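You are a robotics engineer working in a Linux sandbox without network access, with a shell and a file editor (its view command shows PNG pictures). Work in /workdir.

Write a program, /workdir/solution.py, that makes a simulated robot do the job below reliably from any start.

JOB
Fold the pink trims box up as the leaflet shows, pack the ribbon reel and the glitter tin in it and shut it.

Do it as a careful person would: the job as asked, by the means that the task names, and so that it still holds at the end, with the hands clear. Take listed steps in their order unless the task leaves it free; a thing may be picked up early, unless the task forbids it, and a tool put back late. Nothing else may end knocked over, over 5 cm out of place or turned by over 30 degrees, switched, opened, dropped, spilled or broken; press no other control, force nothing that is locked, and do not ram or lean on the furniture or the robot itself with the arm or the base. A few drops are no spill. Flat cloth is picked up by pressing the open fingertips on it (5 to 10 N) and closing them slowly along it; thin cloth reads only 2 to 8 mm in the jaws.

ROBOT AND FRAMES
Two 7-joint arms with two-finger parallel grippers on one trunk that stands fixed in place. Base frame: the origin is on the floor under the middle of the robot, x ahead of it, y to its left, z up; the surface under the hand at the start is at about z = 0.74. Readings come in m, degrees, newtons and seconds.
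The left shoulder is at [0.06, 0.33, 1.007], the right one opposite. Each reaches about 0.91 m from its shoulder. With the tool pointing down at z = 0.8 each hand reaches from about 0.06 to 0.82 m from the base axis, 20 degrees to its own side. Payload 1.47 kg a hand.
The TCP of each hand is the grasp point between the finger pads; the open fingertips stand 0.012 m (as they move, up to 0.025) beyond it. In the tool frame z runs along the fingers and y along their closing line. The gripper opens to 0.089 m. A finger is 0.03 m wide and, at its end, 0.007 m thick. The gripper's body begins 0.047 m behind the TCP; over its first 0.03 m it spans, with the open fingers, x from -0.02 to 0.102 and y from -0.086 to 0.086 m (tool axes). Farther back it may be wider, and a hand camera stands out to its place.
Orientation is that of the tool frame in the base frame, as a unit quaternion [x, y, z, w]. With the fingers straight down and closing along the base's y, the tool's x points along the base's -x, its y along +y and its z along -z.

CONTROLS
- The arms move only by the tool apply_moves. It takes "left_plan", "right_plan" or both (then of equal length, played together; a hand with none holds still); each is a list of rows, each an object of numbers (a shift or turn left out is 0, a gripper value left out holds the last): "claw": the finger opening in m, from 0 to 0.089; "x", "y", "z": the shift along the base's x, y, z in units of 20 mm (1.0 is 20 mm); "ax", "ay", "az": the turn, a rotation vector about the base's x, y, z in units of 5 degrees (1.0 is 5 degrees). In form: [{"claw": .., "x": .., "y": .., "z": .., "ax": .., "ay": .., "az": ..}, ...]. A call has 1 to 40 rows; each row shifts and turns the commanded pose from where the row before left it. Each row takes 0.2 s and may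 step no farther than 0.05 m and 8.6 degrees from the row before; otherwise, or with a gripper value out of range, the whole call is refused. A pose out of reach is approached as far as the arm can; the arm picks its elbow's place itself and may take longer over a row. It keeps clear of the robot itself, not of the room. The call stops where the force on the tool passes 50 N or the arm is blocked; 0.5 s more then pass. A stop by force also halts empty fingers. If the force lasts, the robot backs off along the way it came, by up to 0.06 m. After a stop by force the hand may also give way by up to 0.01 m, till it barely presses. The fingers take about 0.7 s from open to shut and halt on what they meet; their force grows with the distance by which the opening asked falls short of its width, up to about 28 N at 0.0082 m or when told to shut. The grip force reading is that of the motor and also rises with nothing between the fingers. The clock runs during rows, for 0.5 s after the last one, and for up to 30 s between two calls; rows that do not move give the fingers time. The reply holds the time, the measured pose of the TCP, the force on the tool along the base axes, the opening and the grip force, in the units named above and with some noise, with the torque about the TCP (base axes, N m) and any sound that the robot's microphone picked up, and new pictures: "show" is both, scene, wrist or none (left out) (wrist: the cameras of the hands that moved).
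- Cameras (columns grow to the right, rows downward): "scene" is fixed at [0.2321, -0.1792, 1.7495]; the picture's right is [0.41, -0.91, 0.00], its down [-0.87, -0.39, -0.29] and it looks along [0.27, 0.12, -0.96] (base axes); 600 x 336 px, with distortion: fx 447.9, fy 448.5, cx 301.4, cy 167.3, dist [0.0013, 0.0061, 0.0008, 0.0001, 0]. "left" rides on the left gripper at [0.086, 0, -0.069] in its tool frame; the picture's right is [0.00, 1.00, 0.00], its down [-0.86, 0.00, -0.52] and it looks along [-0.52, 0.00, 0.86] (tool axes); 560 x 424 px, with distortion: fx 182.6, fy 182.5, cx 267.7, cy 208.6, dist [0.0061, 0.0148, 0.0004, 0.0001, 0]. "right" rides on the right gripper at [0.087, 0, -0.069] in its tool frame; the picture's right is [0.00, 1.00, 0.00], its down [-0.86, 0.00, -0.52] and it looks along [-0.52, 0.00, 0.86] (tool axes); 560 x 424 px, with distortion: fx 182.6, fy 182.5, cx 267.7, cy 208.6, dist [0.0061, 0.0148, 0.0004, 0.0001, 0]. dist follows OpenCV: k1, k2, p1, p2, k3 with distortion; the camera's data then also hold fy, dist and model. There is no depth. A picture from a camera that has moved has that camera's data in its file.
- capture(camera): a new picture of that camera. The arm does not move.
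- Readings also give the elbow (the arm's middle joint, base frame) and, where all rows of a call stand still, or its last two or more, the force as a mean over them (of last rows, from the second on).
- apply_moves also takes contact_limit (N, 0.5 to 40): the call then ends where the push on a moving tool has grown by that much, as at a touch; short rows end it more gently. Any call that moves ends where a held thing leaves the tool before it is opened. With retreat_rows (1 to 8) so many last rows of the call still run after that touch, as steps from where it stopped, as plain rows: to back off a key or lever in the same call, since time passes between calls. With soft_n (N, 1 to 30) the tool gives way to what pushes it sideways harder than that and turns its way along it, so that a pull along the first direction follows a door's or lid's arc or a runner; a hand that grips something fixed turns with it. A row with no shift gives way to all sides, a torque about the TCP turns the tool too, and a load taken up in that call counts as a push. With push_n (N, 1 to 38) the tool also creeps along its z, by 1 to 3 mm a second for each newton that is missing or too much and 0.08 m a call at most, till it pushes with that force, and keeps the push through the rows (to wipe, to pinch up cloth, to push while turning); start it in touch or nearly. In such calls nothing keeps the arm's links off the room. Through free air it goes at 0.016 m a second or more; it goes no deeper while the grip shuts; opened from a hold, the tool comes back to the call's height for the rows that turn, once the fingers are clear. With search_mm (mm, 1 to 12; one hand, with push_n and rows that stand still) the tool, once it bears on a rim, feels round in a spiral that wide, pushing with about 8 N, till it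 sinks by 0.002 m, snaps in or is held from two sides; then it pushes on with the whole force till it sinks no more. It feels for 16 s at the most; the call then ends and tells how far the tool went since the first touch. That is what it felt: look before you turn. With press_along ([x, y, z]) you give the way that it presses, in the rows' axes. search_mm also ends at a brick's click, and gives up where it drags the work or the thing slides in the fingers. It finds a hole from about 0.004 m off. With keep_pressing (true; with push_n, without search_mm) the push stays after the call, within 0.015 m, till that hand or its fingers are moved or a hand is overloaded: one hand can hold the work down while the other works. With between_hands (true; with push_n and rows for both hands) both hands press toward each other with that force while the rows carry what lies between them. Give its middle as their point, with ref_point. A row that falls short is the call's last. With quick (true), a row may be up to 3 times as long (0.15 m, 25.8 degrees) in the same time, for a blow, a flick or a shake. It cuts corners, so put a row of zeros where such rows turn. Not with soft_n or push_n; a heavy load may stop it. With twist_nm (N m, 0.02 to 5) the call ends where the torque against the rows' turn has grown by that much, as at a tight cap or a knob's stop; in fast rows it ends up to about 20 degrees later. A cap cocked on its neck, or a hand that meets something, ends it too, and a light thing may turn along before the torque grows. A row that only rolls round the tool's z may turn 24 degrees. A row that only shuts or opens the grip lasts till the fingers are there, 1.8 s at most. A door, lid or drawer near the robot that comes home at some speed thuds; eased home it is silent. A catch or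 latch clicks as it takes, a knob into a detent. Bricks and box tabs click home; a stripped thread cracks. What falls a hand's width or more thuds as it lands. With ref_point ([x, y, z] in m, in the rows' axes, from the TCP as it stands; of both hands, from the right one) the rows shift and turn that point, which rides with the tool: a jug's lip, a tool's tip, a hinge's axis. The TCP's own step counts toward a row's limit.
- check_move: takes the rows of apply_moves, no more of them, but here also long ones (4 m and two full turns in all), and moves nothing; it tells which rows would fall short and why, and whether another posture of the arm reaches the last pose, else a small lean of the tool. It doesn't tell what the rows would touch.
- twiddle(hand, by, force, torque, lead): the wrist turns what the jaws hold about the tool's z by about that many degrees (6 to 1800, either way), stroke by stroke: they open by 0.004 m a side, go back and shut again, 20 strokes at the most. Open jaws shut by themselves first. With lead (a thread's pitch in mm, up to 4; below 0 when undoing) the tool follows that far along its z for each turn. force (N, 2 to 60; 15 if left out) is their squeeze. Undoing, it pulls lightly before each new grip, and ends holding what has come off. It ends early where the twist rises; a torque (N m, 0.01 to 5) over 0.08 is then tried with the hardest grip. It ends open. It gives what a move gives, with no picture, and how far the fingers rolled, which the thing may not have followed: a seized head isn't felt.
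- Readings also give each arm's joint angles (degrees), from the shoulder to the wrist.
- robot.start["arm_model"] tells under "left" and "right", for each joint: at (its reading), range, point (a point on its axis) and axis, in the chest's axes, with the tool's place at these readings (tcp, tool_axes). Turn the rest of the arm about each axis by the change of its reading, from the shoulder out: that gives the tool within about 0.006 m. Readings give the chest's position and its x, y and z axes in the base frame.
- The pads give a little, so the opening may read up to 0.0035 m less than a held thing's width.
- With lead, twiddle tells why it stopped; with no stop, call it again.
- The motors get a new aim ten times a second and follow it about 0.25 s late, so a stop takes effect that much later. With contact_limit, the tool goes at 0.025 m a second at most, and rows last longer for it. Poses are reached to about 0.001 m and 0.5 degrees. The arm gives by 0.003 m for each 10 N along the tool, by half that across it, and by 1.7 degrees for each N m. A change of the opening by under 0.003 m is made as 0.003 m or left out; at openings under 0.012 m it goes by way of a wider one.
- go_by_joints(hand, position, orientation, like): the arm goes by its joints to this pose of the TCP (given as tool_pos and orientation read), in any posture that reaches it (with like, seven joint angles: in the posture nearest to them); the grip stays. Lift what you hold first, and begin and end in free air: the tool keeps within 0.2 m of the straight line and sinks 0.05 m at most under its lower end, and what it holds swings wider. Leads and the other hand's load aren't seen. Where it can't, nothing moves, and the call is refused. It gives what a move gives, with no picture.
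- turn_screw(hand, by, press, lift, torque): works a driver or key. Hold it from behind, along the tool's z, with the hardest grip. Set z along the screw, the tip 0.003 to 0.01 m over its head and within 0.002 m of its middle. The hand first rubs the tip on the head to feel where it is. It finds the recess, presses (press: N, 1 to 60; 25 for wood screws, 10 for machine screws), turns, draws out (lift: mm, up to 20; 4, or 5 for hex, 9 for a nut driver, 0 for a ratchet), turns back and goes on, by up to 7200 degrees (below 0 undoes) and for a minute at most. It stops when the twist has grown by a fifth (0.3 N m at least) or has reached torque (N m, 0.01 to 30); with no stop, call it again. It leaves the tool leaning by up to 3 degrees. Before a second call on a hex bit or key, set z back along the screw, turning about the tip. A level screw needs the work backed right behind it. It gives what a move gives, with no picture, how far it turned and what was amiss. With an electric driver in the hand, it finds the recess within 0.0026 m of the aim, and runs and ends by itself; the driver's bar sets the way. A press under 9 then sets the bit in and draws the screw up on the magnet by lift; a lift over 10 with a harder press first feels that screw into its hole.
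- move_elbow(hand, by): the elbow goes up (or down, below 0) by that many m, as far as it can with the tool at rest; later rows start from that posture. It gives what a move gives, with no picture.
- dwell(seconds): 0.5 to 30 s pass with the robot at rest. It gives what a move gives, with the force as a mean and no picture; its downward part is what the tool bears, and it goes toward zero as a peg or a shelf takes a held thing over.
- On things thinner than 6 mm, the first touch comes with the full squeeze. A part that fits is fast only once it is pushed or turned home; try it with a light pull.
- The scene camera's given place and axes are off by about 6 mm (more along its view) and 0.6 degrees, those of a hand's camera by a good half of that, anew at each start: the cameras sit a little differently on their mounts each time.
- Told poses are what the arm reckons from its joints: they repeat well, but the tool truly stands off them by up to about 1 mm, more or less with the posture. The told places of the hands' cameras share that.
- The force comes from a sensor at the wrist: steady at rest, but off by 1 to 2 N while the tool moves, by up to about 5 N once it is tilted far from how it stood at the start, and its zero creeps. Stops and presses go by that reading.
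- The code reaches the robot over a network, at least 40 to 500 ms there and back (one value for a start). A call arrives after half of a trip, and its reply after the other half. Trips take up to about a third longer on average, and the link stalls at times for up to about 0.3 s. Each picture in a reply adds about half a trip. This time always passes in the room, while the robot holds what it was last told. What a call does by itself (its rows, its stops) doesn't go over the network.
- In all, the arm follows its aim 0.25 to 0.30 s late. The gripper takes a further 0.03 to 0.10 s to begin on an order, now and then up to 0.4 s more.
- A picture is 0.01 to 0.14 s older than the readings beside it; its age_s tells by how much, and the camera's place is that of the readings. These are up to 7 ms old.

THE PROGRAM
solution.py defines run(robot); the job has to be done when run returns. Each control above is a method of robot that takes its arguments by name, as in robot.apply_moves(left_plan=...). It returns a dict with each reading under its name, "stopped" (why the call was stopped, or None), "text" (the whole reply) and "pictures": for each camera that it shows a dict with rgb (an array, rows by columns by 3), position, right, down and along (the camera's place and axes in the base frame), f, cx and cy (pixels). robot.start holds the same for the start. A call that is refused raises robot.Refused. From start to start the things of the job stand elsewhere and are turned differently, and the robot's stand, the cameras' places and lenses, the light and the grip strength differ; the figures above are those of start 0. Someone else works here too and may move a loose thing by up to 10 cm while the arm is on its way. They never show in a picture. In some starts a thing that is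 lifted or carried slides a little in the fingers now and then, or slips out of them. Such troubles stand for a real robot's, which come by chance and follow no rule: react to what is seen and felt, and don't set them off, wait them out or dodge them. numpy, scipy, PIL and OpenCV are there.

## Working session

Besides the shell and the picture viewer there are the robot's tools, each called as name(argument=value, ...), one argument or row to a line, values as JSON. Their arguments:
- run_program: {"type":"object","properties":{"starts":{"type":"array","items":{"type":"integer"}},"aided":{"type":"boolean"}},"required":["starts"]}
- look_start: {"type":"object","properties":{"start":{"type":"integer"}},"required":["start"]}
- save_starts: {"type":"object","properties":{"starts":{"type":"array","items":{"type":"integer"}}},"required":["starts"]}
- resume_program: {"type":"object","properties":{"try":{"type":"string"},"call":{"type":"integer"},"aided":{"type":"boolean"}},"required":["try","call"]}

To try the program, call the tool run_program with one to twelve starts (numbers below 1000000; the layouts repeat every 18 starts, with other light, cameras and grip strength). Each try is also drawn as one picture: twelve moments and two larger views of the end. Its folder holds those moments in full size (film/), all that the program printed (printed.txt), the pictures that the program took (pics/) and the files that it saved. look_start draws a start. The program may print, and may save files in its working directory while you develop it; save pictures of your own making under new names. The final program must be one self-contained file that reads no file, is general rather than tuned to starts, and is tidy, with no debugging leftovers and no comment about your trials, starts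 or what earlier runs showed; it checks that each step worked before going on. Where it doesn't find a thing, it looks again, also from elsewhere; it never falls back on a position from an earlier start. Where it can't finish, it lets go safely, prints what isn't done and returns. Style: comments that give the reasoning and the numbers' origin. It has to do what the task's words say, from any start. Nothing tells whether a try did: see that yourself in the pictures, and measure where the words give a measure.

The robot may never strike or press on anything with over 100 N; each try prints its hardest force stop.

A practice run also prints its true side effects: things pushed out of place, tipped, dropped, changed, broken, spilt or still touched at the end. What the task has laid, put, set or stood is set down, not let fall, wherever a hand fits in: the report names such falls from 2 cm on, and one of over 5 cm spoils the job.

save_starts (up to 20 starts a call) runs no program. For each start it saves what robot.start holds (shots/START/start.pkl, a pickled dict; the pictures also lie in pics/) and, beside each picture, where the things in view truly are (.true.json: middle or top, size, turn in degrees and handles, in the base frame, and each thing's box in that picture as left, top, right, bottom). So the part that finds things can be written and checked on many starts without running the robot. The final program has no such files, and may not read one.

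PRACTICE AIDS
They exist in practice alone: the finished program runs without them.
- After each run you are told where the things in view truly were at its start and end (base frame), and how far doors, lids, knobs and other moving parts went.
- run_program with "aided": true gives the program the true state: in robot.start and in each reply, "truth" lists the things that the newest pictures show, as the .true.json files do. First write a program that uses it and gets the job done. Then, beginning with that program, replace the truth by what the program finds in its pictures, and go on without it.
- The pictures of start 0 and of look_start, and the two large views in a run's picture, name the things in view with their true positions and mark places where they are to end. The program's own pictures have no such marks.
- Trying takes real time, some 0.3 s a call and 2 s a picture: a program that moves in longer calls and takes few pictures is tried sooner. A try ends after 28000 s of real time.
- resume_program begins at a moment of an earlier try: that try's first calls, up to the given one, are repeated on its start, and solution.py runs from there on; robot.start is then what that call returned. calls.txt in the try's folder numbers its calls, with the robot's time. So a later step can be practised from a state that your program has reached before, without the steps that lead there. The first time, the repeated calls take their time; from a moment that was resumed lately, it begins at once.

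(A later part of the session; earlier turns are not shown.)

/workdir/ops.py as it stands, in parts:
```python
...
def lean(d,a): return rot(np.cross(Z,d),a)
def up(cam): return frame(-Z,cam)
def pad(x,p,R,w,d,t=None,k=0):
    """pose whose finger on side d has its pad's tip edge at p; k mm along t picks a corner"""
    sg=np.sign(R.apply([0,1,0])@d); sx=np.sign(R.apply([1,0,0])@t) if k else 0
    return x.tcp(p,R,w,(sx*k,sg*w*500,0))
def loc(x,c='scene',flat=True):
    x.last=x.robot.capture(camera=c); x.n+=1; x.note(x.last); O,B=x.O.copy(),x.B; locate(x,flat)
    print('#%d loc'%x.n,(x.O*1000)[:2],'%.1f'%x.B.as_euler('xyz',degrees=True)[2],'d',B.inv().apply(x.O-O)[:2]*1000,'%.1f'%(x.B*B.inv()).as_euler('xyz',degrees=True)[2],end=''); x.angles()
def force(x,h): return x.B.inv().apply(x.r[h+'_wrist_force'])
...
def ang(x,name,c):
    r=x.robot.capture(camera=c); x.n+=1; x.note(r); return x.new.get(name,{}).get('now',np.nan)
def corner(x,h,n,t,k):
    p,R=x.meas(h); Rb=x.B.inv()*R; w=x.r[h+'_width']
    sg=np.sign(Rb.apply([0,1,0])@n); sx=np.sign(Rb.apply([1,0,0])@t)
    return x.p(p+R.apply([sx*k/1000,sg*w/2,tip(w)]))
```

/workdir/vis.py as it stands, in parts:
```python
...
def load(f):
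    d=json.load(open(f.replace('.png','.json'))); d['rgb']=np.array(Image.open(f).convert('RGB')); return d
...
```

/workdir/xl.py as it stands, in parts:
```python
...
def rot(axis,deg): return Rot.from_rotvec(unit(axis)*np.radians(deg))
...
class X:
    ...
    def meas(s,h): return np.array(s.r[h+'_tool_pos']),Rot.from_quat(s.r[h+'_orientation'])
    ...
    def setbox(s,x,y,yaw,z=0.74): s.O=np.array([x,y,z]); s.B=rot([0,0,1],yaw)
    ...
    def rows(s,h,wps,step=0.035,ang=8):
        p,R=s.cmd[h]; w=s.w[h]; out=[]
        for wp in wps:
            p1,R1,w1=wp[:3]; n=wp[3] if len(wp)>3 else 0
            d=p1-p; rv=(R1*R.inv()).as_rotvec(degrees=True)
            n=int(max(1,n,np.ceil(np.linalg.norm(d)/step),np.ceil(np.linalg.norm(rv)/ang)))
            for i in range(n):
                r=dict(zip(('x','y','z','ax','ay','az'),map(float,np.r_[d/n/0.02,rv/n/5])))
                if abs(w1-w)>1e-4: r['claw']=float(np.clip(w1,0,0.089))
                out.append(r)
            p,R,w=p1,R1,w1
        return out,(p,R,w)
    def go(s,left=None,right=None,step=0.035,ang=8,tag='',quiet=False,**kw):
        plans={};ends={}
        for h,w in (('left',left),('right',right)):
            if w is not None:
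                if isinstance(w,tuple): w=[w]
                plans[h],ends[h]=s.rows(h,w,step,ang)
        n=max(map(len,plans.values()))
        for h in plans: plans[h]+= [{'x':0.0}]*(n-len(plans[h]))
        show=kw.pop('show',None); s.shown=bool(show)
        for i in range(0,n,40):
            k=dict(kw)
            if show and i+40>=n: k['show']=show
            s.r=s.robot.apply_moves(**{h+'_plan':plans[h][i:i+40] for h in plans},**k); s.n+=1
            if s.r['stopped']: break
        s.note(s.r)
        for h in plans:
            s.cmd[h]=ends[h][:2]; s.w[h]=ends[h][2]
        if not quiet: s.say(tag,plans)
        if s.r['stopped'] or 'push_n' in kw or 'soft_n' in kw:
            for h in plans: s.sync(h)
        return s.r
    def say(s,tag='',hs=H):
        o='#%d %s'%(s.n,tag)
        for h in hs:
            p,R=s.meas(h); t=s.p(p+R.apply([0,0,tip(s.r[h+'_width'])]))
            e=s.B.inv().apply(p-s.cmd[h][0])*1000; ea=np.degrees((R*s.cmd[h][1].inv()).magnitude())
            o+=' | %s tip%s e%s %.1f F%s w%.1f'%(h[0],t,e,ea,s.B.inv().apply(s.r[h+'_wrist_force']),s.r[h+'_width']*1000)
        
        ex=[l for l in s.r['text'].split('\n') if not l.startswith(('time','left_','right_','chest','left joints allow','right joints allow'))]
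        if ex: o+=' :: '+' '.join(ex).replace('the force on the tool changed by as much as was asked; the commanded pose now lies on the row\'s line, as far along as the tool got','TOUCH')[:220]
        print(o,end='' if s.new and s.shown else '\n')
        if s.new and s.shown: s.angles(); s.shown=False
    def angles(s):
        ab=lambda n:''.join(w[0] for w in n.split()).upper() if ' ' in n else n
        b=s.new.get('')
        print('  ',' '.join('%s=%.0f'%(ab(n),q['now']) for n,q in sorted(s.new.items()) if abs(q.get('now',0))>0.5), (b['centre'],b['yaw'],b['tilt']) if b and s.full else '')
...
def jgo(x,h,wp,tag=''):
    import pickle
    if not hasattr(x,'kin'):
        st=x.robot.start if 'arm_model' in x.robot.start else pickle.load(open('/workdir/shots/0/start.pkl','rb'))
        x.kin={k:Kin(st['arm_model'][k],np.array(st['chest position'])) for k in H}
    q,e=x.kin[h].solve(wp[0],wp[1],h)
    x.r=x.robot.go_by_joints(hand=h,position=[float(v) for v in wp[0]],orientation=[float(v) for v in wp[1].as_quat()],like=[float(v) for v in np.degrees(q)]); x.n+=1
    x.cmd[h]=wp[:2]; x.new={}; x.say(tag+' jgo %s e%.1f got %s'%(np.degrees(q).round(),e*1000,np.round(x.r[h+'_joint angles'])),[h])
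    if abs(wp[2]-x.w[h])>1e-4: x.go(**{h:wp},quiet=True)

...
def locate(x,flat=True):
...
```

resume_program(
  try="023_start0",
  call=6,
  aided=true,
)

```text
start 0: the program ran to its end; ended at 113 s after 84 calls; force stops 0; side effects: trims box is still touched; picture: runs/024_start0/film.png
truly, at the start (base frame, m): pink trims box middle [0.537, -0.191, 0.741], turned 168.0 degrees; ribbon reel middle [0.443, 0.145, 0.755], turned -130.0 degrees; pink trims box inside top [0.536, -0.193, 0.743], turned 168.0 degrees; glitter tin middle [0.512, 0.087, 0.754], turned -130.0 degrees; pink trims box left lid wing middle [0.6, -0.404, 0.741], turned to 0.0 degrees (shut 90.0, open 0.0); pink trims box lid middle [0.496, -0.378, 0.741], turned to 0.0 degrees (shut 90.0, open 0.0); pink trims box back wall middle [0.516, -0.287, 0.741], turned to -0.0 degrees (shut 90.0, open 0.0); pink trims box left back ear middle [0.631, -0.312, 0.741], turned to 0.0 degrees (shut 90.0, open 0.0); pink trims box lid flap middle [0.477, -0.465, 0.741], turned to 0.0 degrees (shut 90.0, open 0.0); pink trims box right lid wing middle [0.391, -0.359, 0.741], turned to 0.0 degrees (shut 90.0, open 0.0); pink trims box left side middle [0.652, -0.217, 0.741], turned to -0.0 degrees (shut 90.0, open 0.0); ribbon board middle [0.477, 0.116, 0.743], turned -130.0 degrees; pink trims box right back ear middle [0.4, -0.262, 0.741], turned to 0.0 degrees (shut 90.0, open 0.0); pink trims box right side middle [0.421, -0.166, 0.741], turned to -0.0 degrees (shut 90.0, open 0.0); trims box leaflet middle [0.807, -0.179, 0.873], turned -92.0 degrees; pink trims box right front ear middle [0.442, -0.071, 0.741], turned to -0.0 degrees (shut 90.0, open 0.0)
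truly, at the end (base frame, m): pink trims box middle [0.54, -0.194, 0.741], turned 168.0 degrees; ribbon reel middle [0.443, 0.145, 0.755], turned -130.0 degrees; pink trims box inside top [0.54, -0.196, 0.743], turned 168.0 degrees; glitter tin middle [0.512, 0.087, 0.754], turned -130.0 degrees; pink trims box right back ear middle [0.405, -0.265, 0.742], turned to 0.0 degrees (shut 90.0, open 0.0); pink trims box right side middle [0.425, -0.17, 0.742], turned to 0.5 degrees (shut 90.0, open 0.0); pink trims box front wall middle [0.56, -0.098, 0.742], turned to 0.0 degrees (shut 90.0, open 0.0); pink trims box wall top middle [0.567, -0.069, 0.742], turned to -0.0 degrees (shut 90.0, open 0.0); pink trims box inner wall middle [0.573, -0.04, 0.742], turned to -0.0 degrees (shut 90.0, open 0.0); pink trims box right front ear middle [0.445, -0.074, 0.742], turned to 0.0 degrees (shut 90.0, open 0.0); pink trims box back wall middle [0.52, -0.29, 0.741], turned to 0.0 degrees (shut 90.0, open 0.0); pink trims box left side middle [0.656, -0.218, 0.742], turned to 0.1 degrees (shut 90.0, open 0.0); pink trims box left front ear middle [0.676, -0.123, 0.742], turned to 0.0 degrees (shut 90.0, open 0.0); pink trims box right lid wing middle [0.396, -0.362, 0.742], turned to 0.0 degrees (shut 90.0, open 0.0); pink trims box lid middle [0.501, -0.381, 0.742], turned to -0.0 degrees (shut 90.0, open 0.0); pink trims box left back ear middle [0.636, -0.314, 0.742], turned to 0.0 degrees (shut 90.0, open 0.0)
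truly, parts that move: pink trims box left lid wing turns from 90 (shut) to 0 (open) degrees: 0 at the start, 0 to 0 on the way, 0 at the end; pink trims box lid turns from 90 (shut) to 0 (open) degrees: 0 at the start, 0 to 0 on the way, -0 at the end; pink trims box back wall turns from 90 (shut) to 0 (open) degrees: -0 at the start, -0 to 0.1 on the way, 0 at the end; pink trims box left back ear turns from 90 (shut) to 0 (open) degrees: 0 at the start, 0 to 0 on the way, 0 at the end; pink trims box lid flap turns from 90 (shut) to 0 (open) degrees: 0 at the start, 0 to 0 on the way, 0 at the end; pink trims box right lid wing turns from 90 (shut) to 0 (open) degrees: 0 at the start, 0 to 0 on the way, 0 at the end; pink trims box left side turns from 90 (shut) to 0 (open) degrees: -0 at the start, -0 to 0.1 on the way, 0.1 at the end; pink trims box right back ear turns from 90 (shut) to 0 (open) degrees: 0 at the start, 0 to 0 on the way, 0 at the end
#1 loc [ 538.9 -193.6] 167.6 d [ 538.9 -193.6] 167.6    
(0.3, 4, -4, 0) | -2.0 0.8 F 6.6 2.4 a 0.0 | -2.0 1.6 F 4.5 0.1 a 1.1 | -2.4 4.7 F 3.9 -0.6 a 4.4 | -2.7 7.1 F 4.8 -1.1 a 0.2 
(1.2, 4, -4, 0) | -2.5 1.5 F 4.7 1.4 a 0.0 | -2.6 1.8 F 4.3 -0.4 a 0.4 | -5.6 5.9 F -0.0 0.3 a 1.0 | -4.5 8.8 F -0.1 0.2 a 1.0 
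(0.3, 0, -4, 0) | -1.6 1.0 F 6.3 4.8 a 0.0 | -1.7 2.3 F 5.2 0.7 a 2.4 | -2.4 3.7 F 2.8 -0.8 a 4.3 | -2.8 6.5 F 3.2 -1.2 a 0.4 
(0.3, -6, -4, 0) | -8.5 4.4 F 0.5 10.6 a 0.0 | -7.8 5.4 F 0.3 6.6 a 0.0 | -6.0 7.3 F 0.9 3.7 a 0.0 | -5.3 9.5 F 0.9 1.5 a 0.0 
(1.1, 10, -4, 0) | -2.8 1.1 F 4.4 1.9 a 0.0 | -2.9 1.2 F 4.3 -0.2 a 0.1 | -3.4 3.8 F 3.4 -0.4 a 2.9 | -3.6 7.1 F 3.2 -0.9 a 5.9 
(0.3, 4, -4, -8) | -2.6 0.7 F 4.9 3.5 a 0.0 | -2.9 1.5 F 4.7 -0.6 a 1.4 | -3.1 4.5 F 4.0 -0.6 a 4.4 | -3.7 6.5 F 2.5 -0.8 a 5.8 
(0.3, 4, 0, 0) | -2.8 0.7 F 4.3 4.3 a 0.0 | -3.0 1.4 F 3.6 -0.3 a 1.1 | -3.2 3.8 F 3.6 -0.9 a 3.7 | -5.4 8.0 F 0.1 -0.1 a 0.6 
(0.3, 0, -15, -8) | -2.2 0.9 F 6.1 4.6 a 0.0 | -2.3 1.8 F 4.5 0.9 a 1.4 | -3.2 4.4 F 2.8 -0.9 a 4.6 | -5.6 8.8 F -0.0 0.1 a 0.3 
(0.3, 0, -30, 0) | -2.4 0.9 F 5.7 6.4 a 0.0 | -2.4 1.9 F 3.6 0.9 a 1.2 | -3.6 4.2 F 2.9 -1.3 a 4.3 | -5.9 8.6 F 0.3 -0.1 a 0.5 
#84 loc [ 540.4 -194. ] 168.2 d [-1.6  0.1] 0.6
```

```bash
cd /workdir && cat > solution.py <<'EOF'
import sys,os; sys.path.insert(0,'/workdir')
from ops import *
def run(robot):
    x=X(robot); x.w={'left':0,'right':0.089}; x.full=False
    loc(x); n,t,h=U,V,'right'; e=np.array([145,35,0.])
    def T(d,z,a,roll,yaw,k): return pad(x,e+n*d+t*k+Z*z,rot(Z,yaw)*lean(n,a)*lean(t,roll)*up(V),0.089,n,t,k)
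    x.go(right=T(8,20,4,0,-4,-15),quiet=True)
    for o,z0,a,r0,r1,Y in [(5,0.3,8,-3,12,4),(5,0.3,8,-3,15,5),(5,-0.5,8,-3,15,5),(5,1.0,8,-3,15,5),(3.5,0.3,8,-3,15,5),(7,0.3,8,-3,15,5),(5,0.3,4,-3,15,5),(5,0.3,12,-3,15,5),(5,0.3,8,-3,15,8),(5,0.3,8,-3,19,5),(5,0.3,8,-3,10,5),(4,0,8,0,14,5)]:
        zz=z0+5*np.sin(np.radians(a))-0.35
        x.go(right=[T(6,8,a,r0,-Y,-15),T(5,zz,a,r0,-Y,-15)+(3,),T(-o,zz,a,r0,-Y,-15)+(3,)],quiet=True)
        print((o,z0,a,r0,r1,Y),end=' ')
        def rep(k,pic):
            c=corner(x,h,n,t,k); f=force(x,h)
            print('| %.1f %.1f F %.1f %.1f a %.1f'%(c[0]-145,c[2],f[0],f[2],ang(x,'right side','right') if pic else 0),end=' ')
        rep(-15,0)
        zA=zz+30*np.sin(np.radians(r1))
        x.go(right=[T(-o,zA,a,r1,-Y,-15)+(3,),T(-o,zz,a,r1,Y,15)+(2,),T(-o-1.5,z0+3,25,r1,Y,15)+(3,)],quiet=True)
        rep(15,1)
        x.go(right=[T(-o-4,z0+7,38,5,0,15)+(3,)],quiet=True)
        rep(15,1)
        print()
        x.go(right=T(8,7,38,0,0,-15)+(2,),quiet=True)
        if o==7: loc(x)
    loc(x)
EOF
```

```text
(no output)
```

resume_program(
  try="023_start0",
  call=6,
  aided=true,
)

```text
start 0: the program ran to its end; ended at 139 s after 76 calls; force stops 0; side effects: trims box is still touched; picture: runs/025_start0/film.png
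truly, at the start (base frame, m): pink trims box middle [0.537, -0.191, 0.741], turned 168.0 degrees; ribbon reel middle [0.443, 0.145, 0.755], turned -130.0 degrees; pink trims box inside top [0.536, -0.193, 0.743], turned 168.0 degrees; glitter tin middle [0.512, 0.087, 0.754], turned -130.0 degrees; pink trims box left lid wing middle [0.6, -0.404, 0.741], turned to 0.0 degrees (shut 90.0, open 0.0); pink trims box lid middle [0.496, -0.378, 0.741], turned to 0.0 degrees (shut 90.0, open 0.0); pink trims box back wall middle [0.516, -0.287, 0.741], turned to -0.0 degrees (shut 90.0, open 0.0); pink trims box left back ear middle [0.631, -0.312, 0.741], turned to 0.0 degrees (shut 90.0, open 0.0); pink trims box lid flap middle [0.477, -0.465, 0.741], turned to 0.0 degrees (shut 90.0, open 0.0); pink trims box right lid wing middle [0.391, -0.359, 0.741], turned to 0.0 degrees (shut 90.0, open 0.0); pink trims box left side middle [0.652, -0.217, 0.741], turned to -0.0 degrees (shut 90.0, open 0.0); ribbon board middle [0.477, 0.116, 0.743], turned -130.0 degrees; pink trims box right back ear middle [0.4, -0.262, 0.741], turned to 0.0 degrees (shut 90.0, open 0.0); pink trims box right side middle [0.421, -0.166, 0.741], turned to -0.0 degrees (shut 90.0, open 0.0); trims box leaflet middle [0.807, -0.179, 0.873], turned -92.0 degrees; pink trims box right front ear middle [0.442, -0.071, 0.741], turned to -0.0 degrees (shut 90.0, open 0.0)
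truly, at the end (base frame, m): pink trims box middle [0.543, -0.195, 0.741], turned 170.0 degrees; pink trims box inside top [0.543, -0.197, 0.743], turned 170.0 degrees; glitter tin middle [0.512, 0.087, 0.754], turned -130.0 degrees; pink trims box right side middle [0.427, -0.175, 0.741], turned to 0.0 degrees (shut 90.0, open 0.0); pink trims box front wall middle [0.56, -0.098, 0.742], turned to 0.1 degrees (shut 90.0, open 0.0); pink trims box right back ear middle [0.41, -0.271, 0.742], turned to 0.1 degrees (shut 90.0, open 0.0); pink trims box wall top middle [0.565, -0.069, 0.742], turned to -0.0 degrees (shut 90.0, open 0.0); pink trims box inner wall middle [0.57, -0.04, 0.742], turned to -0.0 degrees (shut 90.0, open 0.0); pink trims box right front ear middle [0.444, -0.078, 0.742], turned to 0.1 degrees (shut 90.0, open 0.0); pink trims box left side middle [0.659, -0.215, 0.742], turned to 0.1 degrees (shut 90.0, open 0.0); pink trims box left front ear middle [0.676, -0.119, 0.742], turned to 0.0 degrees (shut 90.0, open 0.0); pink trims box back wall middle [0.526, -0.292, 0.741], turned to 0.0 degrees (shut 90.0, open 0.0); pink trims box right lid wing middle [0.404, -0.368, 0.742], turned to 0.0 degrees (shut 90.0, open 0.0); pink trims box left back ear middle [0.642, -0.312, 0.742], turned to 0.0 degrees (shut 90.0, open 0.0); pink trims box lid middle [0.51, -0.383, 0.742], turned to -0.0 degrees (shut 90.0, open 0.0); trims box leaflet middle [0.807, -0.179, 0.873], turned -92.0 degrees
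truly, parts that move: pink trims box left lid wing turns from 90 (shut) to 0 (open) degrees: 0 at the start, 0 to 0 on the way, 0 at the end; pink trims box lid turns from 90 (shut) to 0 (open) degrees: 0 at the start, 0 to 0 on the way, -0 at the end; pink trims box back wall turns from 90 (shut) to 0 (open) degrees: -0 at the start, -0 to -0 on the way, 0 at the end; pink trims box left back ear turns from 90 (shut) to 0 (open) degrees: 0 at the start, 0 to 0 on the way, 0 at the end; pink trims box lid flap turns from 90 (shut) to 0 (open) degrees: 0 at the start, 0 to 0 on the way, 0 at the end; pink trims box right lid wing turns from 90 (shut) to 0 (open) degrees: 0 at the start, 0 to 0 on the way, 0 at the end; pink trims box left side turns from 90 (shut) to 0 (open) degrees: -0 at the start, -0 to 0.1 on the way, 0.1 at the end; pink trims box right back ear turns from 90 (shut) to 0 (open) degrees: 0 at the start, 0 to 0.1 on the way, 0.1 at the end
#1 loc [ 538.9 -193.6] 167.6 d [ 538.9 -193.6] 167.6    
(5, 0.3, 8, -3, 12, 4) | -2.0 1.0 F 5.9 2.2 a 0.0 | -4.7 2.5 F 4.5 -0.2 a 5.7 | -7.5 7.1 F 4.4 -1.8 a 11.4 
(5, 0.3, 8, -3, 15, 5) | -3.9 1.5 F 3.2 1.0 a 0.0 | -5.4 3.4 F 4.1 -0.4 a 3.2 | -6.9 7.5 F 5.1 -1.1 a 6.3 
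(5, -0.5, 8, -3, 15, 5) | -4.9 1.1 F 2.2 2.7 a 0.0 | -6.6 3.3 F 2.1 0.2 a 1.4 | -7.2 7.5 F 5.4 -0.4 a 5.5 
(5, 1.0, 8, -3, 15, 5) | -6.2 2.8 F 1.5 2.9 a 0.0 | -8.2 5.0 F 0.1 0.0 a 0.0 | -10.9 8.9 F 0.2 0.4 a 0.0 
(3.5, 0.3, 8, -3, 15, 5) | -5.0 2.1 F 0.1 -0.2 a 0.0 | -6.5 5.4 F -0.3 -0.1 a 0.0 | -9.3 8.3 F 0.1 0.0 a 0.0 
(7, 0.3, 8, -3, 15, 5) | -8.1 3.5 F 2.2 3.0 a 0.0 | -8.0 4.3 F 4.2 -0.8 a 3.0 | -9.2 8.5 F 5.4 -0.1 a 6.8 
#39 loc [ 543.3 -195.1] 170.0 d [-4.6  0.6] 2.5    
(5, 0.3, 4, -3, 15, 5) | -5.9 3.3 F 2.5 4.7 a 0.0 | -7.2 5.0 F 1.5 2.6 a -0.0 | -10.9 9.0 F 0.1 0.2 a 0.0 
(5, 0.3, 12, -3, 15, 5) | -5.7 4.2 F 2.2 3.7 a 0.0 | -7.7 5.6 F 0.3 0.9 a 0.0 | -11.1 9.8 F -0.0 0.8 a 0.0 
(5, 0.3, 8, -3, 15, 8) | -6.3 3.8 F 2.2 3.0 a 0.0 | -8.4 5.4 F 0.5 2.0 a 0.0 | -10.7 9.7 F -0.1 0.3 a 0.0 
(5, 0.3, 8, -3, 19, 5) | -5.7 3.9 F 1.7 3.3 a 0.0 | -8.4 6.2 F 0.1 0.0 a 0.0 | -9.9 9.9 F 0.4 -0.3 a 0.0 
(5, 0.3, 8, -3, 10, 5) | -6.0 3.9 F 1.9 2.8 a 0.0 | -7.6 6.5 F 0.3 -0.2 a 0.0 | -10.5 9.8 F 0.2 0.2 a 0.0 
(4, 0, 8, 0, 14, 5) | -4.7 3.8 F 0.8 1.0 a 0.0 | -6.8 6.3 F -0.2 0.4 a 0.0 | -9.3 10.4 F -0.2 0.1 a 0.0 
#76 loc [ 543.3 -195. ] 170.0 d [ 0.  -0.1] 0.0
```

```bash
cd /workdir && cat > solution.py <<'EOF'
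import sys,os; sys.path.insert(0,'/workdir')
from ops import *
def run(robot):
    x=X(robot); x.w={'left':0,'right':0.089}; x.full=False
    loc(x); n,t,h=U,V,'right'; e=np.array([145,35,30.])
    def T(d,z,a,roll,yaw,k): return pad(x,e+n*d+t*k+Z*z,rot(Z,yaw)*lean(n,a)*lean(t,roll)*up(V),0.089,n,t,k)
    def err(tag):
        p,R=x.meas(h); print(tag,x.B.inv().apply(p-x.cmd[h][0])*1000,x.B.inv().apply((R*x.cmd[h][1].inv()).as_rotvec(degrees=True)).round(2),force(x,h),end=' ')
    x.go(right=T(8,20,4,0,-4,-15),quiet=True)
    for zz0 in (30,0):
      e[2]=zz0; e[0]=145 if zz0 else 165
      for o,z0,a,r0,r1,Y in [(5,0.3 if zz0 else -0.7,8,-3,15,5)]*5:
        zz=z0+5*np.sin(np.radians(a))-0.35
        x.go(right=[T(6,8,a,r0,-Y,-15),T(5,zz,a,r0,-Y,-15)+(3,),T(-o,zz,a,r0,-Y,-15)+(3,)],quiet=True); err('load')
        zA=zz+30*np.sin(np.radians(r1))
        x.go(right=[T(-o,zA,a,r1,-Y,-15)+(3,),T(-o,zz,a,r1,Y,15)+(2,),T(-o-1.5,z0+3,25,r1,Y,15)+(3,)],quiet=True)
        x.go(right=[T(-o-4,z0+7,38,5,0,15)+(3,)],quiet=True)
        x.go(right=T(8,7,38,0,0,-15)+(2,),quiet=True); err('end'); print()
    print(x.r['text'])
EOF
```

```text
(no output)
```

resume_program(
  try="023_start0",
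  call=6,
  aided=true,
)

```text
start 0: the program ran to its end; ended at 111 s after 42 calls; force stops 0; side effects: trims box is still touched; picture: runs/026_start0/film.png
truly, at the start (base frame, m): pink trims box middle [0.537, -0.191, 0.741], turned 168.0 degrees; ribbon reel middle [0.443, 0.145, 0.755], turned -130.0 degrees; pink trims box inside top [0.536, -0.193, 0.743], turned 168.0 degrees; glitter tin middle [0.512, 0.087, 0.754], turned -130.0 degrees; pink trims box left lid wing middle [0.6, -0.404, 0.741], turned to 0.0 degrees (shut 90.0, open 0.0); pink trims box lid middle [0.496, -0.378, 0.741], turned to 0.0 degrees (shut 90.0, open 0.0); pink trims box back wall middle [0.516, -0.287, 0.741], turned to -0.0 degrees (shut 90.0, open 0.0); pink trims box left back ear middle [0.631, -0.312, 0.741], turned to 0.0 degrees (shut 90.0, open 0.0); pink trims box lid flap middle [0.477, -0.465, 0.741], turned to 0.0 degrees (shut 90.0, open 0.0); pink trims box right lid wing middle [0.391, -0.359, 0.741], turned to 0.0 degrees (shut 90.0, open 0.0); pink trims box left side middle [0.652, -0.217, 0.741], turned to -0.0 degrees (shut 90.0, open 0.0); ribbon board middle [0.477, 0.116, 0.743], turned -130.0 degrees; pink trims box right back ear middle [0.4, -0.262, 0.741], turned to 0.0 degrees (shut 90.0, open 0.0); pink trims box right side middle [0.421, -0.166, 0.741], turned to -0.0 degrees (shut 90.0, open 0.0); trims box leaflet middle [0.807, -0.179, 0.873], turned -92.0 degrees; pink trims box right front ear middle [0.442, -0.071, 0.741], turned to -0.0 degrees (shut 90.0, open 0.0)
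truly, at the end (base frame, m): pink trims box middle [0.539, -0.194, 0.741], turned 168.0 degrees; pink trims box inside top [0.539, -0.195, 0.743], turned 168.0 degrees; glitter tin middle [0.512, 0.087, 0.754], turned -130.0 degrees; pink trims box front wall middle [0.56, -0.098, 0.742], turned to 0.0 degrees (shut 90.0, open 0.0); pink trims box right side middle [0.424, -0.168, 0.742], turned to 0.0 degrees (shut 90.0, open 0.0); pink trims box right back ear middle [0.403, -0.263, 0.742], turned to 0.0 degrees (shut 90.0, open 0.0); pink trims box wall top middle [0.567, -0.069, 0.742], turned to -0.0 degrees (shut 90.0, open 0.0); pink trims box inner wall middle [0.573, -0.04, 0.742], turned to -0.0 degrees (shut 90.0, open 0.0); pink trims box right front ear middle [0.445, -0.073, 0.742], turned to 0.0 degrees (shut 90.0, open 0.0); pink trims box left side middle [0.654, -0.219, 0.742], turned to 0.1 degrees (shut 90.0, open 0.0); pink trims box left front ear middle [0.675, -0.124, 0.742], turned to 0.0 degrees (shut 90.0, open 0.0); pink trims box back wall middle [0.518, -0.29, 0.741], turned to 0.0 degrees (shut 90.0, open 0.0); pink trims box right lid wing middle [0.393, -0.36, 0.742], turned to 0.0 degrees (shut 90.0, open 0.0); pink trims box left back ear middle [0.633, -0.314, 0.742], turned to -0.0 degrees (shut 90.0, open 0.0); pink trims box lid middle [0.498, -0.38, 0.741], turned to -0.0 degrees (shut 90.0, open 0.0); trims box leaflet middle [0.807, -0.179, 0.873], turned -92.0 degrees
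truly, parts that move: pink trims box left lid wing turns from 90 (shut) to 0 (open) degrees: 0 at the start, 0 to 0 on the way, 0 at the end; pink trims box lid turns from 90 (shut) to 0 (open) degrees: 0 at the start, 0 to 0 on the way, -0 at the end; pink trims box back wall turns from 90 (shut) to 0 (open) degrees: -0 at the start, -0 to -0 on the way, 0 at the end; pink trims box left back ear turns from 90 (shut) to 0 (open) degrees: 0 at the start, 0 to 0 on the way, -0 at the end; pink trims box lid flap turns from 90 (shut) to 0 (open) degrees: 0 at the start, 0 to 0 on the way, 0 at the end; pink trims box right lid wing turns from 90 (shut) to 0 (open) degrees: 0 at the start, 0 to 0 on the way, 0 at the end; pink trims box left side turns from 90 (shut) to 0 (open) degrees: -0 at the start, -0 to 0.1 on the way, 0.1 at the end; pink trims box right back ear turns from 90 (shut) to 0 (open) degrees: 0 at the start, 0 to 0 on the way, 0 at the end
#1 loc [ 538.9 -193.6] 167.6 d [ 538.9 -193.6] 167.6    
load [-0.5  0.1  0.3] [-0.2 -0.1  0.2] [-0.   0.1  0.4] end [ 0.2 -0.2  0.2] [-0.1  0.   0.3] [0.  0.3 0.4] 
load [-0.5 -0.2  0.9] [-0.1 -0.2  0.2] [-0.1 -0.4 -0.1] end [-1.2  0.9  0.5] [ 0.1  0.1 -0.1] [0.3 0.6 0.1] 
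load [-1.7 -0.2  0.7] [-0.3  0.1  0.2] [ 0.4 -0.4 -0.3] end [-1.4  0.3  1.3] [-0.   0.1  0.2] [-0.2 -0.1  0.3] 
load [-1.6 -0.   1. ] [ 0.1 -0.1 -0.1] [-0.1 -0.1 -0.1] end [-1.6 -0.3  0.8] [-0.1  0.2  0.2] [0.2 0.3 0.3] 
load [-2.1  0.2  0.7] [-0.2 -0.1  0.2] [ 0.2 -0.3  0. ] end [-1.8 -0.   1.3] [-0.1  0.   0.3] [ 0.2  0.3 -0.1] 
load [-1.7  0.5  1.7] [-0.3 -0.1  0.2] [ 0.1 -0.1  0.1] end [-1.   0.4  1.8] [-0.1  0.1  0.4] [ 0.7  0.2 -0.1] 
load [-2.3 -0.1  2.1] [-0.2  0.2  0.1] [ 0.2 -0.3  0.1] end [-2.4  0.1  1.9] [-0.1  0.2  0.2] [-0.3  0.4  0.2] 
load [-2.5  0.4  2.4] [-0.1  0.  -0.2] [ 0.2 -0.1  0. ] end [-2.6  0.   2.9] [-0.4 -0.   0.4] [-0.   0.2  0.4] 
load [-2.8  0.4  3. ] [-0.3  0.1  0.1] [ 0.  -0.1  0. ] end [-3.   0.2  2.8] [-0.2  0.1  0.2] [ 0.2 -0.1  0. ] 
load [-2.8 -0.6  3.4] [-0.4  0.1 -0.2] [ 0.1 -0.2  0.1] end [-2.5 -0.4  3.3] [-0.4  0.1  0.5] [ 0.   0.  -0.2] 
time: 110.5
left_tool_pos: [0.5473, -0.1481, 0.7694]
left_orientation: [0.772, 0.621, -0.068, 0.122]
left_wrist_force: [-0.4, 0.1, 23.0]
left_still pressing with: 24
left_wrist_torque: [0.23, -0.03, 0.0]
left_width: 0.0
left_finger_force: 22.0
left_joint angles: [42.3, 47.4, 0.2, 85.0, 16.4, 36.0, 107.6]
left_elbow: [0.246, 0.161, 1.1669]
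right_tool_pos: [0.3919, -0.1966, 0.7872]
right_orientation: [-0.594, 0.735, -0.252, 0.208]
right_wrist_force: [0.0, 0.0, -0.2]
right_wrist_torque: [0.0, -0.03, 0.01]
right_width: 0.0889
right_finger_force: 0.1
right_joint angles: [119.9, 38.7, -67.0, 148.4, 146.0, -2.3, 18.3]
right_elbow: [0.0021, -0.1329, 1.223]
right joints allow a turn about the tool's z of: [190.0, -170.0]
chest position: [-0.0005, 0.0002, 1.007]
chest axes: [[1.0, 0.0, 0.0005], [0.0, 1.0, -0.0001], [-0.0005, 0.0001, 1.0]]
```

```bash
cd /workdir && cat > tmp/rnd.py <<'EOF'
import sys; sys.path.insert(0,'/workdir')
from ops import *
import pickle
class Rb: start=pickle.load(open('shots/0/start.pkl','rb'))
x=X(Rb); x.setbox(0.5389,-0.1936,167.6); x.w['right']=0.089
n,t,h=U,V,'right'; e=np.array([145,35,30.])
def T(d,z,a,roll,yaw,k): return pad(x,e+n*d+t*k+Z*z,rot(Z,yaw)*lean(n,a)*lean(t,roll)*up(V),0.089,n,t,k)
o,z0,a,r0,r1,Y=(5,0.3,8,-3,15,5)
zz=z0+5*np.sin(np.radians(a))-0.35; zA=zz+30*np.sin(np.radians(r1))
x.cmd[h]=T(8,7,38,0,0,-15)[:2]
W=[T(6,8,a,r0,-Y,-15),T(5,zz,a,r0,-Y,-15)+(3,),T(-o,zz,a,r0,-Y,-15)+(3,),T(-o,zA,a,r1,-Y,-15)+(3,),T(-o,zz,a,r1,Y,15)+(2,),T(-o-1.5,z0+3,25,r1,Y,15)+(3,),T(-o-4,z0+7,38,5,0,15)+(3,),T(8,7,38,0,0,-15)+(2,)]
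rows,_=x.rows(h,W)
A=np.array([[r[k] for k in ('x','y','z','ax','ay','az')] for r in rows])
np.set_printoptions(precision=3)
for d in (1,2,3): print(d,x.B.inv().apply(A.round(d).sum(0)[:3]*20))
EOF
python3 tmp/rnd.py
```

```text
1 [-0.429  1.953  2.   ]
2 [-0.281  0.348  0.6  ]
3 [-0.028  0.035  0.04 ]
```

```bash
cd /workdir && python3 - <<'EOF'
s=open('xl.py').read()
a=s.index("            for i in range(n):\n                r=dict"); b=s.index("        return out,(p,R,w)")
s=s[:a]+'''            p0,R0=p,R
            for i in range(1,n+1):
                dp=np.round((p0+d*i/n-p)/0.02,2)
                dr=np.round((Rot.from_rotvec(rv*i/n,degrees=True)*R0*R.inv()).as_rotvec(degrees=True)/5,2)
                p=p+dp*0.02; R=Rot.from_rotvec(dr*5,degrees=True)*R
                r=dict(zip(('x','y','z','ax','ay','az'),map(float,np.r_[dp,dr])))
                if abs(w1-w)>1e-4: r['claw']=float(np.clip(w1,0,0.089))
                out.append(r)
            w=w1
'''+s[b:]
open('xl.py','w').write(s)
EOF
cat > solution.py <<'EOF'
import sys,os; sys.path.insert(0,'/workdir')
from ops import *
def run(robot):
    x=X(robot); x.w={'left':0,'right':0.089}; x.full=False
    loc(x); n,t,h=U,V,'right'; e=np.array([145,20,0.])
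    def T(d,z,a,roll,yaw,k): return pad(x,e+n*d+t*k+Z*z,rot(Z,yaw)*lean(n,a)*lean(t,roll)*up(V),0.089,n,t,k)
    x.go(right=T(8,20,4,0,-4,-15),quiet=True)
    for o,z0,a,r0,r1,Y in [(5,0.3,8,-3,12,4),(5,0.3,8,-3,15,5),(5,-0.5,8,-3,15,5),(5,1.0,8,-3,15,5),(3,0.3,8,-3,15,5),(7,0.3,8,-3,15,5),(5,0.3,4,-3,15,5),(5,0.3,12,-3,15,5),(5,0.3,8,-3,15,8),(5,0.3,8,-3,19,5),(5,0.3,8,-3,10,5),(4,0,8,0,14,5)]:
        zz=z0+5*np.sin(np.radians(a))-0.35
        x.go(right=[T(6,8,a,r0,-Y,-15),T(5,zz,a,r0,-Y,-15)+(3,),T(-o,zz,a,r0,-Y,-15)+(3,)],quiet=True)
        print((o,z0,a,r0,r1,Y),end=' ')
        def rep(k,pic):
            c=corner(x,h,n,t,k); f=force(x,h)
            print('| %.1f %.1f F %.1f %.1f a %.1f'%(c[0]-145,c[2],f[0],f[2],ang(x,'right side','right') if pic else 0),end=' ')
        rep(-15,0)
        zA=zz+30*np.sin(np.radians(r1))
        x.go(right=[T(-o,zA,a,r1,-Y,-15)+(3,),T(-o,zz,a,r1,Y,15)+(2,),T(-o-1.5,z0+3,22,r1,Y,15)+(3,)],quiet=True)
        rep(15,0)
        x.go(right=[T(-o-3,z0+8,28,5,0,15)+(3,)],quiet=True)
        rep(15,1)
        x.go(right=T(8,7,28,0,0,-15)+(2,),quiet=True)
        print('%.1f'%((x.meas(h)[0]-x.cmd[h][0])[2]*1000))
        ang(x,'','scene'); locate(x)
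    loc(x)
EOF
```

```text
(no output)
```

resume_program(
  try="023_start0",
  call=6,
  aided=true,
)

```text
start 0: the program ran to its end; ended at 142 s after 75 calls; force stops 1, the hardest at 50 N; side effects: trims box is still touched; picture: runs/027_start0/film.png
truly, at the start (base frame, m): pink trims box middle [0.537, -0.191, 0.741], turned 168.0 degrees; ribbon reel middle [0.443, 0.145, 0.755], turned -130.0 degrees; pink trims box inside top [0.536, -0.193, 0.743], turned 168.0 degrees; glitter tin middle [0.512, 0.087, 0.754], turned -130.0 degrees; pink trims box left lid wing middle [0.6, -0.404, 0.741], turned to 0.0 degrees (shut 90.0, open 0.0); pink trims box lid middle [0.496, -0.378, 0.741], turned to 0.0 degrees (shut 90.0, open 0.0); pink trims box back wall middle [0.516, -0.287, 0.741], turned to -0.0 degrees (shut 90.0, open 0.0); pink trims box left back ear middle [0.631, -0.312, 0.741], turned to 0.0 degrees (shut 90.0, open 0.0); pink trims box lid flap middle [0.477, -0.465, 0.741], turned to 0.0 degrees (shut 90.0, open 0.0); pink trims box right lid wing middle [0.391, -0.359, 0.741], turned to 0.0 degrees (shut 90.0, open 0.0); pink trims box left side middle [0.652, -0.217, 0.741], turned to -0.0 degrees (shut 90.0, open 0.0); ribbon board middle [0.477, 0.116, 0.743], turned -130.0 degrees; pink trims box right back ear middle [0.4, -0.262, 0.741], turned to 0.0 degrees (shut 90.0, open 0.0); pink trims box right side middle [0.421, -0.166, 0.741], turned to -0.0 degrees (shut 90.0, open 0.0); trims box leaflet middle [0.807, -0.179, 0.873], turned -92.0 degrees; pink trims box right front ear middle [0.442, -0.071, 0.741], turned to -0.0 degrees (shut 90.0, open 0.0)
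truly, at the end (base frame, m): pink trims box middle [0.543, -0.191, 0.741], turned 168.0 degrees; pink trims box inside top [0.543, -0.193, 0.743], turned 168.0 degrees; glitter tin middle [0.512, 0.087, 0.754], turned -130.0 degrees; pink trims box right side middle [0.428, -0.166, 0.742], turned to 0.0 degrees (shut 90.0, open 0.0); pink trims box front wall middle [0.564, -0.095, 0.742], turned to 0.0 degrees (shut 90.0, open 0.0); pink trims box wall top middle [0.57, -0.066, 0.742], turned to -0.0 degrees (shut 90.0, open 0.0); pink trims box right back ear middle [0.408, -0.262, 0.742], turned to 0.0 degrees (shut 90.0, open 0.0); pink trims box inner wall middle [0.576, -0.037, 0.742], turned to -0.0 degrees (shut 90.0, open 0.0); pink trims box right front ear middle [0.448, -0.071, 0.742], turned to 0.0 degrees (shut 90.0, open 0.0); pink trims box left side middle [0.659, -0.216, 0.742], turned to 0.1 degrees (shut 90.0, open 0.0); pink trims box left front ear middle [0.679, -0.12, 0.742], turned to 0.0 degrees (shut 90.0, open 0.0); pink trims box back wall middle [0.523, -0.287, 0.741], turned to -0.0 degrees (shut 90.0, open 0.0); pink trims box right lid wing middle [0.398, -0.359, 0.742], turned to 0.1 degrees (shut 90.0, open 0.0); pink trims box left back ear middle [0.638, -0.311, 0.742], turned to 0.0 degrees (shut 90.0, open 0.0); pink trims box lid middle [0.503, -0.378, 0.741], turned to 0.0 degrees (shut 90.0, open 0.0); trims box leaflet middle [0.807, -0.179, 0.873], turned -92.0 degrees
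truly, parts that move: pink trims box left lid wing turns from 90 (shut) to 0 (open) degrees: 0 at the start, 0 to 0 on the way, 0 at the end; pink trims box lid turns from 90 (shut) to 0 (open) degrees: 0 at the start, 0 to 0 on the way, 0 at the end; pink trims box back wall turns from 90 (shut) to 0 (open) degrees: -0 at the start, -0 to -0 on the way, -0 at the end; pink trims box left back ear turns from 90 (shut) to 0 (open) degrees: 0 at the start, 0 to 0 on the way, 0 at the end; pink trims box lid flap turns from 90 (shut) to 0 (open) degrees: 0 at the start, 0 to 0 on the way, 0 at the end; pink trims box right lid wing turns from 90 (shut) to 0 (open) degrees: 0 at the start, 0 to 0.1 on the way, 0.1 at the end; pink trims box left side turns from 90 (shut) to 0 (open) degrees: -0 at the start, -0 to 0.1 on the way, 0.1 at the end; pink trims box right back ear turns from 90 (shut) to 0 (open) degrees: 0 at the start, 0 to 0.1 on the way, 0 at the end
#1 loc [ 538.9 -193.6] 167.6 d [ 538.9 -193.6] 167.6    
(5, 0.3, 8, -3, 12, 4) | -2.1 1.1 F 5.1 1.6 a 0.0 | -6.4 4.5 F 0.1 2.4 a 0.0 | -8.1 8.8 F 0.1 0.2 a 0.0 0.1
(5, 0.3, 8, -3, 15, 5) | 8.6 7.8 F -0.1 0.3 a 0.0 | 3.2 10.7 F -0.3 0.1 a 0.0 | 1.1 16.2 F 0.2 0.3 a 0.0 12.6
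(5, -0.5, 8, -3, 15, 5) | 7.8 6.9 F 0.2 0.2 a 0.0 | 3.5 9.7 F 0.0 0.0 a 0.0 | 1.4 14.9 F -0.0 0.5 a 0.0 13.3
(5, 1.0, 8, -3, 15, 5) | 8.7 8.2 F 0.1 0.2 a 0.0 | 2.1 10.8 F -0.3 0.1 a 0.0 | 0.3 16.2 F 0.0 0.7 a 0.0 12.7
(3, 0.3, 8, -3, 15, 5) | 12.6 10.1 F 0.3 0.3 a 0.0 | -3.7 4.1 F -0.2 0.3 a 0.0 | -5.2 8.2 F -0.1 0.3 a 0.0 0.8
(7, 0.3, 8, -3, 15, 5) | 9.9 7.3 F 0.1 0.1 a 0.0 | 6.1 10.7 F 0.3 0.1 a 0.0 | 2.6 15.5 F -0.2 0.4 a 0.0 13.5
(5, 0.3, 4, -3, 15, 5) | 12.2 6.1 F -0.3 0.0 a 0.0 | 7.3 10.3 F 0.2 0.2 a 0.0 | 4.4 16.2 F 0.2 -0.2 a 0.0 14.5
(5, 0.3, 12, -3, 15, 5) | 11.3 8.5 F 0.2 -0.1 a 0.0 | 6.9 10.8 F 0.9 0.2 a 0.0 | 4.5 15.2 F -0.2 0.7 a 0.0 13.4
(5, 0.3, 8, -3, 15, 8) | 12.2 6.9 F -0.2 0.6 a 0.0 | 7.1 9.8 F 0.2 0.1 a 0.0 | 4.7 15.0 F 0.0 0.1 a 0.0 13.6
(5, 0.3, 8, -3, 19, 5) | 12.1 7.1 F 0.1 0.0 a 0.0 | 7.3 11.0 F -0.2 0.2 a 0.0 | 4.7 15.7 F 0.0 0.1 a 0.0 13.8
(5, 0.3, 8, -3, 10, 5) | 12.0 6.4 F 0.4 0.1 a 0.0 | 6.4 11.1 F 0.2 0.1 a 0.0 | 4.3 16.3 F 0.5 -0.2 a 0.0 13.9
(4, 0, 8, 0, 14, 5) | 12.7 7.4 F -0.2 0.2 a 0.0 | 8.0 10.1 F 0.1 0.2 a 0.0 | 5.2 15.6 F -0.1 0.0 a 0.0 13.5
#75 loc [ 543.3 -190.9] 167.9 d [0. 0.] 0.0
```

```bash
cd /workdir && python3 - <<'EOF'
s=open('xl.py').read()
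s=s.replace("        if not quiet: s.say(tag,plans)\n","        if not quiet or s.extra(): s.say(tag,plans)\n")
s=s.replace("""        ex=[l for l in s.r['text'].split('\\n') if not l.startswith(('time','left_','right_','chest','left joints allow','right joints allow'))]""","        ex=s.extra()")
s=s.replace("    def angles(s):","""    def extra(s): return [l for l in s.r['text'].split('\\n') if not l.startswith(('time','left_','right_','chest','left joints allow','right joints allow'))]
    def angles(s):""")
open('xl.py','w').write(s)
s=open('solution.py').read()
s=s.replace("[145,20,0.]","[145,40,0.]")
open('solution.py','w').write(s)
EOF
cat runs/027_start0/calls.txt | head -14
```

```text
1 6.3 s go_by_joints
2 12.4 s go_by_joints
3 14.0 s apply_moves
4 15.9 s apply_moves
5 17.5 s apply_moves
6 18.9 s apply_moves
7 19.3 s capture
8 20.9 s apply_moves
9 23.1 s apply_moves
10 25.7 s apply_moves
11 27.3 s apply_moves
12 27.6 s capture
13 29.1 s apply_moves
14 29.4 s capture
```

resume_program(
  try="023_start0",
  call=6,
  aided=true,
)

```text
start 0: the program ran to its end; ended at 135 s after 75 calls; force stops 0; side effects: trims box is still touched; picture: runs/028_start0/film.png
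truly, at the start (base frame, m): pink trims box middle [0.537, -0.191, 0.741], turned 168.0 degrees; ribbon reel middle [0.443, 0.145, 0.755], turned -130.0 degrees; pink trims box inside top [0.536, -0.193, 0.743], turned 168.0 degrees; glitter tin middle [0.512, 0.087, 0.754], turned -130.0 degrees; pink trims box left lid wing middle [0.6, -0.404, 0.741], turned to 0.0 degrees (shut 90.0, open 0.0); pink trims box lid middle [0.496, -0.378, 0.741], turned to 0.0 degrees (shut 90.0, open 0.0); pink trims box back wall middle [0.516, -0.287, 0.741], turned to -0.0 degrees (shut 90.0, open 0.0); pink trims box left back ear middle [0.631, -0.312, 0.741], turned to 0.0 degrees (shut 90.0, open 0.0); pink trims box lid flap middle [0.477, -0.465, 0.741], turned to 0.0 degrees (shut 90.0, open 0.0); pink trims box right lid wing middle [0.391, -0.359, 0.741], turned to 0.0 degrees (shut 90.0, open 0.0); pink trims box left side middle [0.652, -0.217, 0.741], turned to -0.0 degrees (shut 90.0, open 0.0); ribbon board middle [0.477, 0.116, 0.743], turned -130.0 degrees; pink trims box right back ear middle [0.4, -0.262, 0.741], turned to 0.0 degrees (shut 90.0, open 0.0); pink trims box right side middle [0.421, -0.166, 0.741], turned to -0.0 degrees (shut 90.0, open 0.0); trims box leaflet middle [0.807, -0.179, 0.873], turned -92.0 degrees; pink trims box right front ear middle [0.442, -0.071, 0.741], turned to -0.0 degrees (shut 90.0, open 0.0)
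truly, at the end (base frame, m): pink trims box middle [0.551, -0.195, 0.741], turned 175.0 degrees; pink trims box inside top [0.55, -0.197, 0.743], turned 175.0 degrees; glitter tin middle [0.512, 0.087, 0.754], turned -130.0 degrees; pink trims box right side middle [0.433, -0.186, 0.742], turned to 0.2 degrees (shut 90.0, open 0.0); pink trims box front wall middle [0.559, -0.097, 0.742], turned to 0.1 degrees (shut 90.0, open 0.0); pink trims box right back ear middle [0.425, -0.283, 0.742], turned to 0.0 degrees (shut 90.0, open 0.0); pink trims box wall top middle [0.561, -0.068, 0.742], turned to -0.0 degrees (shut 90.0, open 0.0); pink trims box inner wall middle [0.563, -0.038, 0.742], turned to -0.0 degrees (shut 90.0, open 0.0); pink trims box right front ear middle [0.441, -0.088, 0.742], turned to 0.1 degrees (shut 90.0, open 0.0); pink trims box left side middle [0.668, -0.205, 0.742], turned to 0.1 degrees (shut 90.0, open 0.0); pink trims box left front ear middle [0.676, -0.108, 0.742], turned to 0.0 degrees (shut 90.0, open 0.0); pink trims box back wall middle [0.542, -0.293, 0.741], turned to 0.0 degrees (shut 90.0, open 0.0); pink trims box right lid wing middle [0.428, -0.38, 0.742], turned to 0.0 degrees (shut 90.0, open 0.0); pink trims box left back ear middle [0.66, -0.302, 0.742], turned to 0.0 degrees (shut 90.0, open 0.0); pink trims box lid middle [0.535, -0.386, 0.741], turned to -0.0 degrees (shut 90.0, open 0.0); trims box leaflet middle [0.807, -0.179, 0.873], turned -92.0 degrees
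truly, parts that move: pink trims box left lid wing turns from 90 (shut) to 0 (open) degrees: 0 at the start, 0 to 0 on the way, 0 at the end; pink trims box lid turns from 90 (shut) to 0 (open) degrees: 0 at the start, 0 to 0 on the way, -0 at the end; pink trims box back wall turns from 90 (shut) to 0 (open) degrees: -0 at the start, -0 to -0 on the way, 0 at the end; pink trims box left back ear turns from 90 (shut) to 0 (open) degrees: 0 at the start, 0 to 0 on the way, 0 at the end; pink trims box lid flap turns from 90 (shut) to 0 (open) degrees: 0 at the start, 0 to 0 on the way, 0 at the end; pink trims box right lid wing turns from 90 (shut) to 0 (open) degrees: 0 at the start, 0 to 0 on the way, 0 at the end; pink trims box left side turns from 90 (shut) to 0 (open) degrees: -0 at the start, -0 to 0.1 on the way, 0.1 at the end; pink trims box right back ear turns from 90 (shut) to 0 (open) degrees: 0 at the start, 0 to 0.1 on the way, 0 at the end
#1 loc [ 538.9 -193.6] 167.6 d [ 538.9 -193.6] 167.6    
(5, 0.3, 8, -3, 12, 4) | -4.2 3.2 F 3.3 6.4 a 0.0 | -3.8 2.7 F 4.4 0.7 a 0.0 | -5.2 7.8 F 4.5 -0.2 a 5.9 -0.1
(5, 0.3, 8, -3, 15, 5) | -1.7 1.2 F 6.2 2.3 a 0.0 | -4.7 2.8 F 4.0 -0.6 a 0.0 | -6.1 7.5 F 4.1 -1.6 a 12.0 0.9
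(5, -0.5, 8, -3, 15, 5) | -1.9 1.1 F 7.3 5.4 a 0.0 | -3.2 2.4 F 6.4 1.4 a 0.0 | -5.0 7.0 F 5.7 -1.2 a 7.1 0.7
(5, 1.0, 8, -3, 15, 5) | -1.7 1.0 F 6.4 2.0 a 0.0 | -4.0 3.5 F 6.0 -0.6 a 0.0 | -5.1 8.1 F 5.4 -0.6 a 8.1 0.3
(3, 0.3, 8, -3, 15, 5) | -1.8 1.2 F 3.4 1.7 a 0.0 | -3.2 3.5 F 3.5 -0.1 a 0.0 | -3.9 8.0 F 3.9 -0.7 a 6.2 0.1
(7, 0.3, 8, -3, 15, 5) | -1.8 1.0 F 10.1 2.8 a 0.0 | -6.3 2.5 F 5.3 0.7 a 0.0 | -7.3 7.3 F 6.0 -2.1 a 12.7 0.8
(5, 0.3, 4, -3, 15, 5) | -1.9 1.0 F 5.8 2.6 a 0.0 | -4.0 2.4 F 6.4 0.7 a 0.0 | -4.7 8.4 F 6.2 -0.3 a 7.5 0.6
(5, 0.3, 12, -3, 15, 5) | -2.2 1.1 F 5.6 1.0 a 0.0 | -3.2 2.5 F 5.7 -0.8 a 0.0 | -4.4 8.0 F 6.6 -0.7 a 6.8 0.2
(5, 0.3, 8, -3, 15, 8) | -1.8 1.0 F 6.5 3.0 a 0.0 | -3.3 2.9 F 6.0 0.4 a 0.0 | -4.2 7.3 F 6.2 -0.3 a 6.4 0.6
(5, 0.3, 8, -3, 19, 5) | -1.6 1.0 F 6.5 2.9 a 0.0 | -4.6 3.1 F 4.5 -1.4 a 0.0 | -5.9 7.3 F 4.9 -1.6 a 12.1 0.3
(5, 0.3, 8, -3, 10, 5) | -1.7 1.1 F 6.2 3.1 a 0.0 | -3.7 2.6 F 6.1 0.5 a 0.0 | -5.0 7.2 F 5.5 -1.7 a 11.7 0.8
(4, 0, 8, 0, 14, 5) | -1.7 1.0 F 4.8 2.7 a 0.0 | -2.7 2.5 F 6.1 -0.1 a 0.0 | -3.5 7.5 F 6.4 -0.9 a 7.2 0.1
#75 loc [ 550.5 -195.3] 175.3 d [0. 0.] 0.0
```

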